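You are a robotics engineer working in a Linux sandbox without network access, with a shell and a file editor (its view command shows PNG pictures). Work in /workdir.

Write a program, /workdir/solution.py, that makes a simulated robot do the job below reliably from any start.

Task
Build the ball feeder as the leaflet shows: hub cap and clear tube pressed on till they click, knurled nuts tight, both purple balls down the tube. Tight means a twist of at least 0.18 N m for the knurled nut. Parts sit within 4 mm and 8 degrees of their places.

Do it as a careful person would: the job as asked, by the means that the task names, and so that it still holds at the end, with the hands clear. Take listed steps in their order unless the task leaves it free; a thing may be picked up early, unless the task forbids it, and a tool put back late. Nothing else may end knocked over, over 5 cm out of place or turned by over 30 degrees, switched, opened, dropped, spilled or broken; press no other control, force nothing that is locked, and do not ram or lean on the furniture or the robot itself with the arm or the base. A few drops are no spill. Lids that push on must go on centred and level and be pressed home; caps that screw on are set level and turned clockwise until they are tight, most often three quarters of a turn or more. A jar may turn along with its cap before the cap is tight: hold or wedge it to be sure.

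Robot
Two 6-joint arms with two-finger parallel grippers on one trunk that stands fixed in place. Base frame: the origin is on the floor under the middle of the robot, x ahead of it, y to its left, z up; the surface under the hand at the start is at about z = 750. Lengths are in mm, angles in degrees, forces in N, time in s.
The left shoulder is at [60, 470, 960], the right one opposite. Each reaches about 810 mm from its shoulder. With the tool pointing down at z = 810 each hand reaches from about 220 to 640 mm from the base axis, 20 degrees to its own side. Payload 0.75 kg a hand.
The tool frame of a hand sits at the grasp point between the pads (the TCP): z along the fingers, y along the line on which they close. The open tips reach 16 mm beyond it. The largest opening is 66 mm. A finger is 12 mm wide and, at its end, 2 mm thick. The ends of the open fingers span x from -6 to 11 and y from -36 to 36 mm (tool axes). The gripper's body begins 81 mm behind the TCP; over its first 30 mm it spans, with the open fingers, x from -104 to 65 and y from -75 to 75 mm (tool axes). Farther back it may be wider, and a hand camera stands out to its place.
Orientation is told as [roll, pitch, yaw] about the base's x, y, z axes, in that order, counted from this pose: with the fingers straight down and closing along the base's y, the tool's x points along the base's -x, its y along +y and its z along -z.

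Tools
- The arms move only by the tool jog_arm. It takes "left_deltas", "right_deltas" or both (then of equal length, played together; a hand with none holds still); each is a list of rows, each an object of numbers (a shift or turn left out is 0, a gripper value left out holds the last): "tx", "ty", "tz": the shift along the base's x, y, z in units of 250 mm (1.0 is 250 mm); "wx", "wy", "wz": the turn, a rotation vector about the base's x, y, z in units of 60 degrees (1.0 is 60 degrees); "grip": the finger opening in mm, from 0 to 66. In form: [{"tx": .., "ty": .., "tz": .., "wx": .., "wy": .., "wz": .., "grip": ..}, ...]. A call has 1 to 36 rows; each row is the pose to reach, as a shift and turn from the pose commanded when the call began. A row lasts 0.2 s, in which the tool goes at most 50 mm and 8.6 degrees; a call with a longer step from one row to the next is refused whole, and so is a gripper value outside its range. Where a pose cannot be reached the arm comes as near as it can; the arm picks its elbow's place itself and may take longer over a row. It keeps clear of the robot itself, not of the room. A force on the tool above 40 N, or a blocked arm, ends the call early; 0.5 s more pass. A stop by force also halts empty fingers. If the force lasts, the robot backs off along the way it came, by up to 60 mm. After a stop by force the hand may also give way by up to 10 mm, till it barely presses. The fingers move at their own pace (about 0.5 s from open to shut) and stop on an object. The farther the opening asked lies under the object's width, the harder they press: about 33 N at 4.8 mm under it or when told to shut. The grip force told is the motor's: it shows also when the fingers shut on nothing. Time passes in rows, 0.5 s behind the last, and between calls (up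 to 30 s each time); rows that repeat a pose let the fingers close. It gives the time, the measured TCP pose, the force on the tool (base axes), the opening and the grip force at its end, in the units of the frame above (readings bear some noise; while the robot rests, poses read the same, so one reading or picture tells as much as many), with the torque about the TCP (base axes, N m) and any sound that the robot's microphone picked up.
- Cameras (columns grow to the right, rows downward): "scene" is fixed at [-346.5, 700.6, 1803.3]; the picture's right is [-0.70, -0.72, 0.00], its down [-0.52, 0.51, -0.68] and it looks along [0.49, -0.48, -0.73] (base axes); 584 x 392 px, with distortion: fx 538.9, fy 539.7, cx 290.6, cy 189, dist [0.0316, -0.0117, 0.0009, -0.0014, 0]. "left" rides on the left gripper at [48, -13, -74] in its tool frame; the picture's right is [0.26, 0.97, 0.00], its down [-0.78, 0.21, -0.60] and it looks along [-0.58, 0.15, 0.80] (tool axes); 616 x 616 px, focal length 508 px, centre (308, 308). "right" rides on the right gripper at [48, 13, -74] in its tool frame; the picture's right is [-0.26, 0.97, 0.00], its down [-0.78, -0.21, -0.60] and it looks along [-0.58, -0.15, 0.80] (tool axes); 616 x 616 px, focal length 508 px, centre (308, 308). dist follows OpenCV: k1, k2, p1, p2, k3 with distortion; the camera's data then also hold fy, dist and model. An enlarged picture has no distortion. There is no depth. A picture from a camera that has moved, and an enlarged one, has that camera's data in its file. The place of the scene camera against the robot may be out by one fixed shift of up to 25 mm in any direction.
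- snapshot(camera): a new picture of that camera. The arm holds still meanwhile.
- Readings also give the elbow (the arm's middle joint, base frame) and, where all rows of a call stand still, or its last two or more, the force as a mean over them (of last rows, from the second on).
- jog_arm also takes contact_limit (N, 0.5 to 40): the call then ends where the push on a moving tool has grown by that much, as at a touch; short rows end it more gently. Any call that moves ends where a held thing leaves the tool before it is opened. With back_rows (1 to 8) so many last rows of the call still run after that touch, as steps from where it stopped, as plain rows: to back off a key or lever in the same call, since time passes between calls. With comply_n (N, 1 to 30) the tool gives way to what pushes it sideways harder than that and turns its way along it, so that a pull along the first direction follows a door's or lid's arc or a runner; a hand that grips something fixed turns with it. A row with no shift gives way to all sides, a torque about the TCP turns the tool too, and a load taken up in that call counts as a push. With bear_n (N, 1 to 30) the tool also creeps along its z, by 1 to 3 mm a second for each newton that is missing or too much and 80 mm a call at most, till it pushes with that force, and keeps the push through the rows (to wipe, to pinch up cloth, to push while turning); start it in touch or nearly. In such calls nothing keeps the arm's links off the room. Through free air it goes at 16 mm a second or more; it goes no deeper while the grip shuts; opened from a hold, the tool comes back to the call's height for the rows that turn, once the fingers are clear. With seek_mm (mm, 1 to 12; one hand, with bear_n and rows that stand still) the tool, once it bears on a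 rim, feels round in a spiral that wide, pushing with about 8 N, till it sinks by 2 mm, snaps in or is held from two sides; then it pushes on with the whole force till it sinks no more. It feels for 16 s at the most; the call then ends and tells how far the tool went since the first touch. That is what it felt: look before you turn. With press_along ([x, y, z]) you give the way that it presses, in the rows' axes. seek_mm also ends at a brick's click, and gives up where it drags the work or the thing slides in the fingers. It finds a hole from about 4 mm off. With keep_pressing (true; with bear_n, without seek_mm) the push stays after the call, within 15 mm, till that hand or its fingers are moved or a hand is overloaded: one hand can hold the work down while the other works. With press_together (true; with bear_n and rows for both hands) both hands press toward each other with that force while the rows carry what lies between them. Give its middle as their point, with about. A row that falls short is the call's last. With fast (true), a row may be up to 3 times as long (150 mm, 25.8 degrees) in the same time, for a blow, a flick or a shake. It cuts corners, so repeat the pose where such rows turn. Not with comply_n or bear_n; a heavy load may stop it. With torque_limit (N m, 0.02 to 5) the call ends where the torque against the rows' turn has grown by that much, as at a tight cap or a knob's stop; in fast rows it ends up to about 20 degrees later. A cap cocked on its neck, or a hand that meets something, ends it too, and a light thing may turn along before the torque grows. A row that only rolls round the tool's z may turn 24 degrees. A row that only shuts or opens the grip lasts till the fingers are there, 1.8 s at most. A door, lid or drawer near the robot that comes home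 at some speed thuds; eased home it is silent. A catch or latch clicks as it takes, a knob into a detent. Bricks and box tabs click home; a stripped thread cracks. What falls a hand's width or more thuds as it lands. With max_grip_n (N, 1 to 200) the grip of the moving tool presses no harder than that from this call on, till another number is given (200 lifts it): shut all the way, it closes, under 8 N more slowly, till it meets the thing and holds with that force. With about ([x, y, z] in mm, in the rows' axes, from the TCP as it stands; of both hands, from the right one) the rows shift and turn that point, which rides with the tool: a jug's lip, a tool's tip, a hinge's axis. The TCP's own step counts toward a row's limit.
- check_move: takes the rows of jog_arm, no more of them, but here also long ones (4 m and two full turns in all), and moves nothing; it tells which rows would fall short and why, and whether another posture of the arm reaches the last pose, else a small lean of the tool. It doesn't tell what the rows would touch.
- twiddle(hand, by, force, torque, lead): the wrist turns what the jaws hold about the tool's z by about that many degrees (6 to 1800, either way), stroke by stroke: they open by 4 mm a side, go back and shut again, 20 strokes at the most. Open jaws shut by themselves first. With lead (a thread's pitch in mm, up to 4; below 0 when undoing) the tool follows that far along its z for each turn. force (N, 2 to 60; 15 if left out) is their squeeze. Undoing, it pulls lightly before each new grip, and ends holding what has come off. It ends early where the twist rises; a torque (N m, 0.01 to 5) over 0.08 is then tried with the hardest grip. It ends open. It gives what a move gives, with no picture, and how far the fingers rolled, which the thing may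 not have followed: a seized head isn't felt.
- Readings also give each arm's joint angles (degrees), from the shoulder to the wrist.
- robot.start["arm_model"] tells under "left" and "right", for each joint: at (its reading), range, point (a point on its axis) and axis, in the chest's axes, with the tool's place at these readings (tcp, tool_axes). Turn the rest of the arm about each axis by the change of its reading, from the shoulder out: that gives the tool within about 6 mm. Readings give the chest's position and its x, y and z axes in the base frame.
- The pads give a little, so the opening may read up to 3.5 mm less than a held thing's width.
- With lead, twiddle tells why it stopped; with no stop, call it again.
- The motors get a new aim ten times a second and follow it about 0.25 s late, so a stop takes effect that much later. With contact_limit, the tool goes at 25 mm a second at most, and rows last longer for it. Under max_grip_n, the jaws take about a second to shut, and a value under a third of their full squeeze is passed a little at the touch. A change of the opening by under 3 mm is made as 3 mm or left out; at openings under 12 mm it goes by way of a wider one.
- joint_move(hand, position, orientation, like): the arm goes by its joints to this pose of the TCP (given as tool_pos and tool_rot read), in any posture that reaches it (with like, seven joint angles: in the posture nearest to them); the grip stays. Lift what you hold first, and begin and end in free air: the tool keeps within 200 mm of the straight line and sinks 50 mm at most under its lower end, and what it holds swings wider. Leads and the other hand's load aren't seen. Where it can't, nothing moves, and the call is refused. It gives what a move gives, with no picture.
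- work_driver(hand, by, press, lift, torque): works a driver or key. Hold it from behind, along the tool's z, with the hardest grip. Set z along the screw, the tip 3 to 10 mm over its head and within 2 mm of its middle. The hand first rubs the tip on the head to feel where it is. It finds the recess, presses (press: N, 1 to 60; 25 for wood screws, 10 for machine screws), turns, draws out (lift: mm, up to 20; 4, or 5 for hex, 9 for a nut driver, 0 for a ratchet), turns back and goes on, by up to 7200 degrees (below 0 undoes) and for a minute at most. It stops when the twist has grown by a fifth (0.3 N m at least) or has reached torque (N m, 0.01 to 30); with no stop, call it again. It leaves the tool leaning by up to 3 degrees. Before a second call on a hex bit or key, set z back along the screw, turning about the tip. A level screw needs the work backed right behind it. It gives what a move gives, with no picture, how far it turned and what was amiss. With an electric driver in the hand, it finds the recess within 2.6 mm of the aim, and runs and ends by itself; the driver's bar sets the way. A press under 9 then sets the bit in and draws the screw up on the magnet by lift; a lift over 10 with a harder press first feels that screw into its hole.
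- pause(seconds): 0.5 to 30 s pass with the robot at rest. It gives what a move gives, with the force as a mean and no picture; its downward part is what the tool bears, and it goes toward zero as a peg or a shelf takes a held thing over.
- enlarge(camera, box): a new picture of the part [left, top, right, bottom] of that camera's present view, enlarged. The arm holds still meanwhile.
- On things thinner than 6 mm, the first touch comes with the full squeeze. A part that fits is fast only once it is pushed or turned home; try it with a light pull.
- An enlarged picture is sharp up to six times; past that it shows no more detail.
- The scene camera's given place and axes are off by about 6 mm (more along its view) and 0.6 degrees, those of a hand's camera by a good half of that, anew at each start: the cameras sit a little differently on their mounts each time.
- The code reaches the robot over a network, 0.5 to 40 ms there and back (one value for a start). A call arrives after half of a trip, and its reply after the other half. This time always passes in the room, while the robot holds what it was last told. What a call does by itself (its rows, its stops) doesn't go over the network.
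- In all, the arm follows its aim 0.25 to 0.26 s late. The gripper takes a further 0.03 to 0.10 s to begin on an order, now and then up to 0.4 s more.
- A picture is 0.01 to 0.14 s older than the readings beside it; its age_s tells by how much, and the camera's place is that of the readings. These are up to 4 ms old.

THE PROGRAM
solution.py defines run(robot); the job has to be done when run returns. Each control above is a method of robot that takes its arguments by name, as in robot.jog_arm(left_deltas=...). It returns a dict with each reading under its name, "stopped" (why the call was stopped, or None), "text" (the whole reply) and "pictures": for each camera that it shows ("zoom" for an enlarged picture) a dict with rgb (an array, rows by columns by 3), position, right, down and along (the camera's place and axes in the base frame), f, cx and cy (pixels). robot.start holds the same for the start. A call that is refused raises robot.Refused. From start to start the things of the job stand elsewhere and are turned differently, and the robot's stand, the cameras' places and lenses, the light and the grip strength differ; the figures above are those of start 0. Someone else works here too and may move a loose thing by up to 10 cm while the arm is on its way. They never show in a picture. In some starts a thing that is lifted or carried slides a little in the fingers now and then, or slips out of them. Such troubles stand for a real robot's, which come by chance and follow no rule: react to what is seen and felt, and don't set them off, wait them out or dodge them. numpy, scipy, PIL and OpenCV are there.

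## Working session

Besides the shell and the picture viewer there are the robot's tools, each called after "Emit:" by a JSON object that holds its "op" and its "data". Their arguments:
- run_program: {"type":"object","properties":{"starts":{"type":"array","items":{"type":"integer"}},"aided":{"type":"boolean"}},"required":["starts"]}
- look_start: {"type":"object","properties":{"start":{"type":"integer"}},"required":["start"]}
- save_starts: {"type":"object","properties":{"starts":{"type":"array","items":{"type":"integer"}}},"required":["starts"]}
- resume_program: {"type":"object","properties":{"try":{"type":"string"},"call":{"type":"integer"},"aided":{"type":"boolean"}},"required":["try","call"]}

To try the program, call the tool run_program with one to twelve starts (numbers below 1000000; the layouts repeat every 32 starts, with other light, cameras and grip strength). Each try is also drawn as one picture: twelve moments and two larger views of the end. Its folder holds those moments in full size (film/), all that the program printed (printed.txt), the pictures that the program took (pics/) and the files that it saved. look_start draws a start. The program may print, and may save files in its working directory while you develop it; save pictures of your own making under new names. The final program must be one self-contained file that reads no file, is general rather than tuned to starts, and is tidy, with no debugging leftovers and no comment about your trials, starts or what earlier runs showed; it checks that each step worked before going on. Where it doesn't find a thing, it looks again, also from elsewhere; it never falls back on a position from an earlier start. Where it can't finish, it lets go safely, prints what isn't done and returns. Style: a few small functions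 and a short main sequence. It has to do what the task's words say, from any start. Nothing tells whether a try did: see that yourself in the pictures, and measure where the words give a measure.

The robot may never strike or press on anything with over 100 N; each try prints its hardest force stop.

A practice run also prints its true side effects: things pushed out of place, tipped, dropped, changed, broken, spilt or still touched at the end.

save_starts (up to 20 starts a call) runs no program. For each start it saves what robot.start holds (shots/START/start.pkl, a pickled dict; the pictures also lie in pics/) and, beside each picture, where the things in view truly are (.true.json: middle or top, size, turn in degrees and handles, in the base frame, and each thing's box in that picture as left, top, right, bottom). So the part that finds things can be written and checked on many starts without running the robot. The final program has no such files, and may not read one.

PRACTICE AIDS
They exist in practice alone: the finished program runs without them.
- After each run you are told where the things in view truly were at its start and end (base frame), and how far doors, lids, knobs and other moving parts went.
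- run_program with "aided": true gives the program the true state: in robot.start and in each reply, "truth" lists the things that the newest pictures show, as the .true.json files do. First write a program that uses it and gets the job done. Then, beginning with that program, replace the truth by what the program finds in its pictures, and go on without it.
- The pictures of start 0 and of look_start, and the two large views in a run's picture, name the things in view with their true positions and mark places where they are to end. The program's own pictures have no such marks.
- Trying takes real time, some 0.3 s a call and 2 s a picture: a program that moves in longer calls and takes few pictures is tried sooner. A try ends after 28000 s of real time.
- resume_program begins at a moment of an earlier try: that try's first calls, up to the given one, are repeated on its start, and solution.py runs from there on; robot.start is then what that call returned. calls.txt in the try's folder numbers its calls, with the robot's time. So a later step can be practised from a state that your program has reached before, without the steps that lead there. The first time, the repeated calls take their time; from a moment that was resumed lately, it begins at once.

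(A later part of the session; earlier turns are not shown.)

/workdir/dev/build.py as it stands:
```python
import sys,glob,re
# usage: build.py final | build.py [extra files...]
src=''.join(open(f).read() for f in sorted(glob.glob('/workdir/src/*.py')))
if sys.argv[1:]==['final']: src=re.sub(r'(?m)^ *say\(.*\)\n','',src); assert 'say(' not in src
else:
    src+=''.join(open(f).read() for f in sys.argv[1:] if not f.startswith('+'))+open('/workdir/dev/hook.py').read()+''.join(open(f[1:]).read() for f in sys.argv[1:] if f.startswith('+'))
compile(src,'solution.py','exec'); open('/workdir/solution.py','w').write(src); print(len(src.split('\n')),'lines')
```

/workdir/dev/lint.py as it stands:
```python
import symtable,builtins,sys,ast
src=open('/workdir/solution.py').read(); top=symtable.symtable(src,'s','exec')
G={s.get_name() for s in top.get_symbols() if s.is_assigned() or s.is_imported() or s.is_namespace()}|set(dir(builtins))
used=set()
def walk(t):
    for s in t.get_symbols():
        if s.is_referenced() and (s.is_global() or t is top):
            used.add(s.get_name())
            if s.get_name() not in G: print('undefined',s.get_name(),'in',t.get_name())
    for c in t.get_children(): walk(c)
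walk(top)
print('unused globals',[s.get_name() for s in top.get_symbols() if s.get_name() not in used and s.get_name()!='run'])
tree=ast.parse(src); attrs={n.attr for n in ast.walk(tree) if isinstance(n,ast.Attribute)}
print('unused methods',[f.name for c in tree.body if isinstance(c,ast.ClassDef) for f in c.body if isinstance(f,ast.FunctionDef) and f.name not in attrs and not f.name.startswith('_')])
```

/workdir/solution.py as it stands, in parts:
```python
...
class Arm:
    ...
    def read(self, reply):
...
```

View /workdir/tmp/a.png

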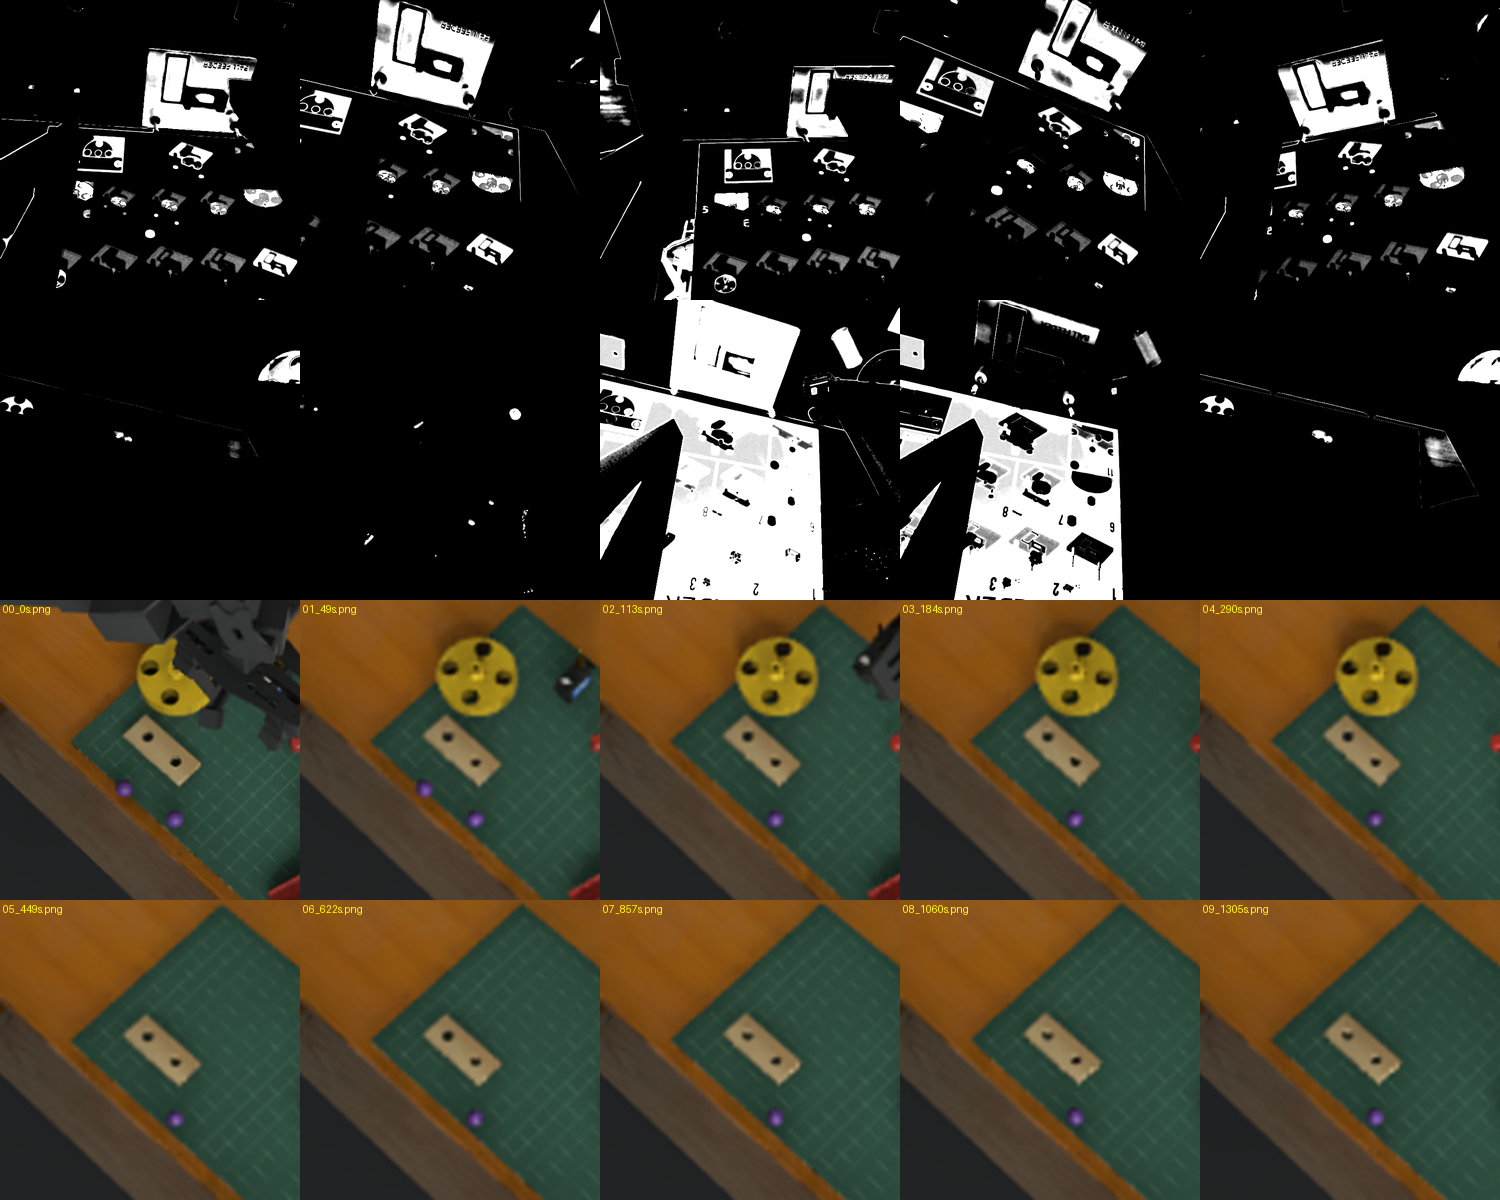

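```bash
cd /workdir && export OMP_NUM_THREADS=1 && python3 dev/build.py final && python3 dev/lint.py; awk 'length>112' solution.py; diff tmp/final_039.py solution.py; wc -l solution.py; python3 -c "import ast;ast.parse(open('solution.py').read());print('ok')"
```

```text
2132 lines
unused globals ['FINGER_ROOT', 'BOTH_Y', 'a', 'b']
unused methods []
413c413,414
<             r, g, b = cv2.split(np.log(blur(self.rgb, 1) + 4) + shift)
---
>             smooth = blur(self.rgb, 1)
>             r, g, b = cv2.split(np.log(smooth + 4) + shift)
415,416c416,418
<             depth = np.max([np.min([np.minimum(x - low, high - x) for x, low, high in
<                                     zip(features, bounds[::2], bounds[1::2])], 0)
---
>             unseen = .2 * (smooth[..., 0] > 246), 0, 0  # an overexposed pixel is redder than it reads
>             depth = np.max([np.min([np.minimum(x + more - low, high - x) for x, more, low, high in
>                                     zip(features, unseen, bounds[::2], bounds[1::2])], 0)
2131 solution.py
ok
```

Emit:
{"op": "run_program", "data": {"starts": [30,205]}}

```text
start 30: the program ran to its end; ended at 2128 s after 1087 calls; force stops 0; side effects: none; picture: runs/040_start30/film.png
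truly, at the start (base frame, mm): servo middle [391.0, 99.0, 795.0], turned 118.0 degrees; ball chute middle [269.0, 29.0, 771.0], turned 177.0 degrees; shelf plate middle [425.0, -260.0, 767.0], turned -90.0 degrees; pocket wheel middle [362.0, 208.0, 772.0], turned 110.0 degrees; tube bridge middle [344.0, -309.0, 774.0], turned 77.0 degrees; purple ball middle [224.0, 188.0, 766.0], turned -60.0 degrees; purple ball middle [222.0, 240.0, 766.0], turned 10.0 degrees; knurled nut middle [226.0, -337.0, 764.0], turned 71.0 degrees; knurled nut middle [278.0, -217.0, 764.0], turned -17.0 degrees; hub cap middle [444.0, 118.0, 764.0], turned 96.0 degrees; clear tube middle [333.0, 116.0, 770.0], turned 17.0 degrees; feeder base middle [390.0, -40.0, 807.0], turned -90.0 degrees; green work board middle [340.0, -40.0, 757.0], turned -90.0 degrees; ball feeder leaflet middle [572.0, -70.0, 883.0], turned -90.0 degrees; craft stick middle [495.0, -450.0, 751.0], turned -78.0 degrees
truly, at the end (base frame, mm): servo middle [412.0, -34.0, 813.0], turned -94.0 degrees; ball chute middle [388.0, -79.0, 789.0], turned -94.0 degrees; shelf plate middle [443.0, -46.0, 810.0], turned -93.0 degrees; pocket wheel middle [411.0, -44.0, 829.0], turned 176.0 degrees; tube bridge middle [443.0, -45.0, 830.0], turned -93.0 degrees; purple ball middle [226.0, 185.0, 766.0], turned -60.0 degrees; purple ball middle [224.0, 237.0, 766.0], turned 9.0 degrees; knurled nut middle [440.0, -107.0, 848.0], turned -154.0 degrees; knurled nut middle [447.0, 16.0, 848.0], turned -153.0 degrees; hub cap middle [412.0, -44.0, 851.0], turned 106.0 degrees; craft stick middle [495.0, -450.0, 751.0], turned -78.0 degrees; green ball middle [539.0, -537.0, 769.0], turned 90.0 degrees; yellow ball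 middle [532.0, -556.0, 769.0], turned -90.0 degrees; blue ball middle [558.0, -545.0, 769.0], turned 90.0 degrees; carrying handle middle [627.0, 292.0, 793.0], turned to 0.0 degrees (shut 0.0, open 90.0); ball dish middle [545.0, -550.0, 768.0], turned -90.0 degrees
truly, parts that move: ctrl key slides from 0 (shut) to 2 (open) mm: -0 at the start, -0 to -0 on the way, -0 at the end; fn key slides from 0 (shut) to 2 (open) mm: -0 at the start, -0 to -0 on the way, -0 at the end; alt key slides from 0 (shut) to 2 (open) mm: -0 at the start, -0 to -0 on the way, -0 at the end; left shift key slides from 0 (shut) to 2 (open) mm: -0 at the start, -0 to -0 on the way, -0 at the end; Z key slides from 0 (shut) to 2 (open) mm: -0 at the start, -0 to -0 on the way, -0 at the end; carrying handle turns from 0 (shut) to 90 (open) degrees: 0 at the start, 0 to 0 on the way, 0 at the end; space key slides from 0 (shut) to 2 (open) mm: -0 at the start, -0 to -0 on the way, -0 at the end; C key slides from 0 (shut) to 2 (open) mm: -0 at the start, -0 to -0 on the way, -0 at the end
shelf: the right arm: stopped in row 5 (right hand): the held thing left the tool; the commanded pose is now the measured one
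tube: the tube did not click
tube: the tube was not found
tube: the tube was not found
Not done: tube, ball, ball

start 205: the program ran to its end; ended at 1283 s after 716 calls; force stops 0; side effects: none; picture: runs/040_start205/film.png
truly, at the start (base frame, mm): servo middle [473.0, 88.0, 795.0], turned -63.0 degrees; ball chute middle [329.0, -90.0, 771.0], turned 73.0 degrees; shelf plate middle [475.0, -310.0, 767.0], turned -90.0 degrees; pocket wheel middle [457.0, 201.0, 772.0], turned 51.0 degrees; tube bridge middle [402.0, -310.0, 774.0], turned -90.0 degrees; purple ball middle [283.0, -15.0, 766.0], turned -126.0 degrees; purple ball middle [287.0, 213.0, 766.0], turned 12.0 degrees; knurled nut middle [336.0, -163.0, 764.0], turned 118.0 degrees; knurled nut middle [339.0, -220.0, 764.0], turned 37.0 degrees; hub cap middle [278.0, 26.0, 764.0], turned 136.0 degrees; clear tube middle [281.0, -215.0, 770.0], turned -9.0 degrees; craft stick middle [545.0, -500.0, 751.0], turned -78.0 degrees; green work board middle [390.0, -90.0, 757.0], turned -90.0 degrees; feeder base middle [440.0, -90.0, 807.0], turned -90.0 degrees; green ball middle [589.0, -587.0, 769.0], turned 90.0 degrees; ball feeder leaflet middle [622.0, -120.0, 883.0], turned -90.0 degrees
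truly, at the end (base frame, mm): servo middle [440.0, -74.0, 813.0], turned -90.0 degrees; ball chute middle [418.0, -121.0, 789.0], turned -90.0 degrees; shelf plate middle [472.0, -84.0, 810.0], turned -90.0 degrees; pocket wheel middle [440.0, -84.0, 829.0], turned -89.0 degrees; tube bridge middle [472.0, -83.0, 830.0], turned -90.0 degrees; purple ball middle [472.0, -84.0, 841.0], turned 137.0 degrees; purple ball middle [471.0, -82.0, 822.0], turned -179.0 degrees; knurled nut middle [473.0, -22.0, 848.0], turned 90.0 degrees; knurled nut middle [472.0, -146.0, 848.0], turned -119.0 degrees; hub cap middle [440.0, -84.0, 851.0], turned -87.0 degrees; clear tube middle [472.0, -83.0, 867.0], turned -55.0 degrees; craft stick middle [545.0, -500.0, 751.0], turned -78.0 degrees; space key middle [675.0, 304.0, 854.0], slid to -0.0 (shut 0.0, open 2.0); pencil middle [530.0, 540.0, 754.0], turned -70.0 degrees; N key middle [702.0, 306.0, 854.0], slid to -0.0 (shut 0.0, open 2.0); H key middle [715.0, 325.0, 854.0], slid to -0.0 (shut 0.0, open 2.0)
truly, parts that move: ctrl key slides from 0 (shut) to 2 (open) mm: -0 at the start, -0 to -0 on the way, -0 at the end; fn key slides from 0 (shut) to 2 (open) mm: -0 at the start, -0 to -0 on the way, -0 at the end; alt key slides from 0 (shut) to 2 (open) mm: -0 at the start, -0 to -0 on the way, -0 at the end; left shift key slides from 0 (shut) to 2 (open) mm: -0 at the start, -0 to -0 on the way, -0 at the end; Z key slides from 0 (shut) to 2 (open) mm: -0 at the start, -0 to -0 on the way, -0 at the end; X key slides from 0 (shut) to 2 (open) mm: -0 at the start, -0 to -0 on the way, -0 at the end; caps key slides from 0 (shut) to 2 (open) mm: -0 at the start, -0 to -0 on the way, -0 at the end; carrying handle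 turns from 0 (shut) to 90 (open) degrees: 0 at the start, 0 to 0 on the way, 0 at the end
The ball feeder is built.
```

```bash
cd /workdir && cat runs/040_start30/printed.txt | tail -20
```

```text
shelf: the right arm: stopped in row 5 (right hand): the held thing left the tool; the commanded pose is now the measured one
tube: the tube did not click
tube: the tube was not found
tube: the tube was not found
Not done: tube, ball, ball
```

View /workdir/runs/040_start30/film.png

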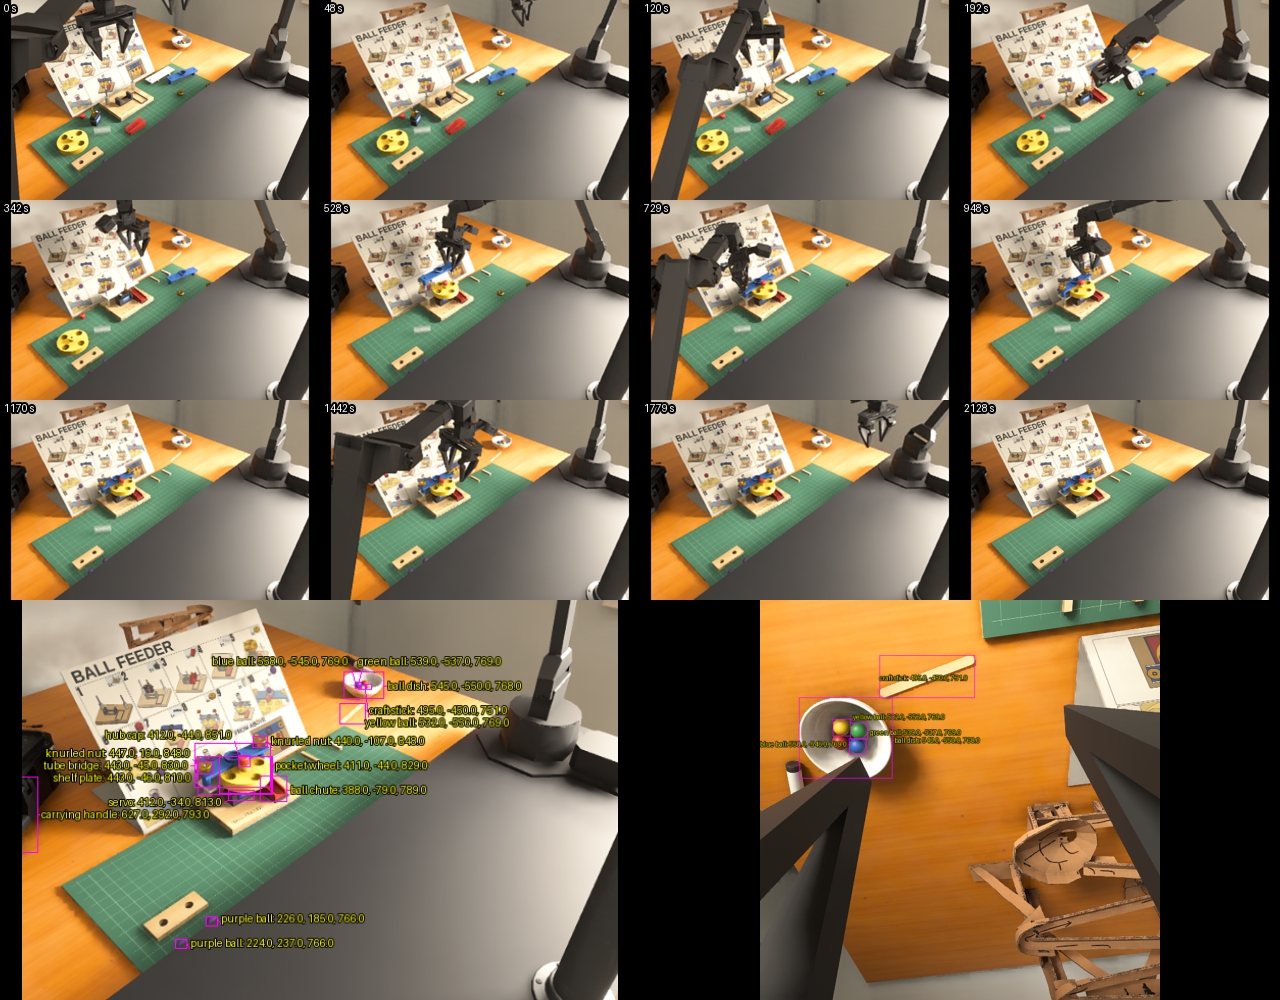

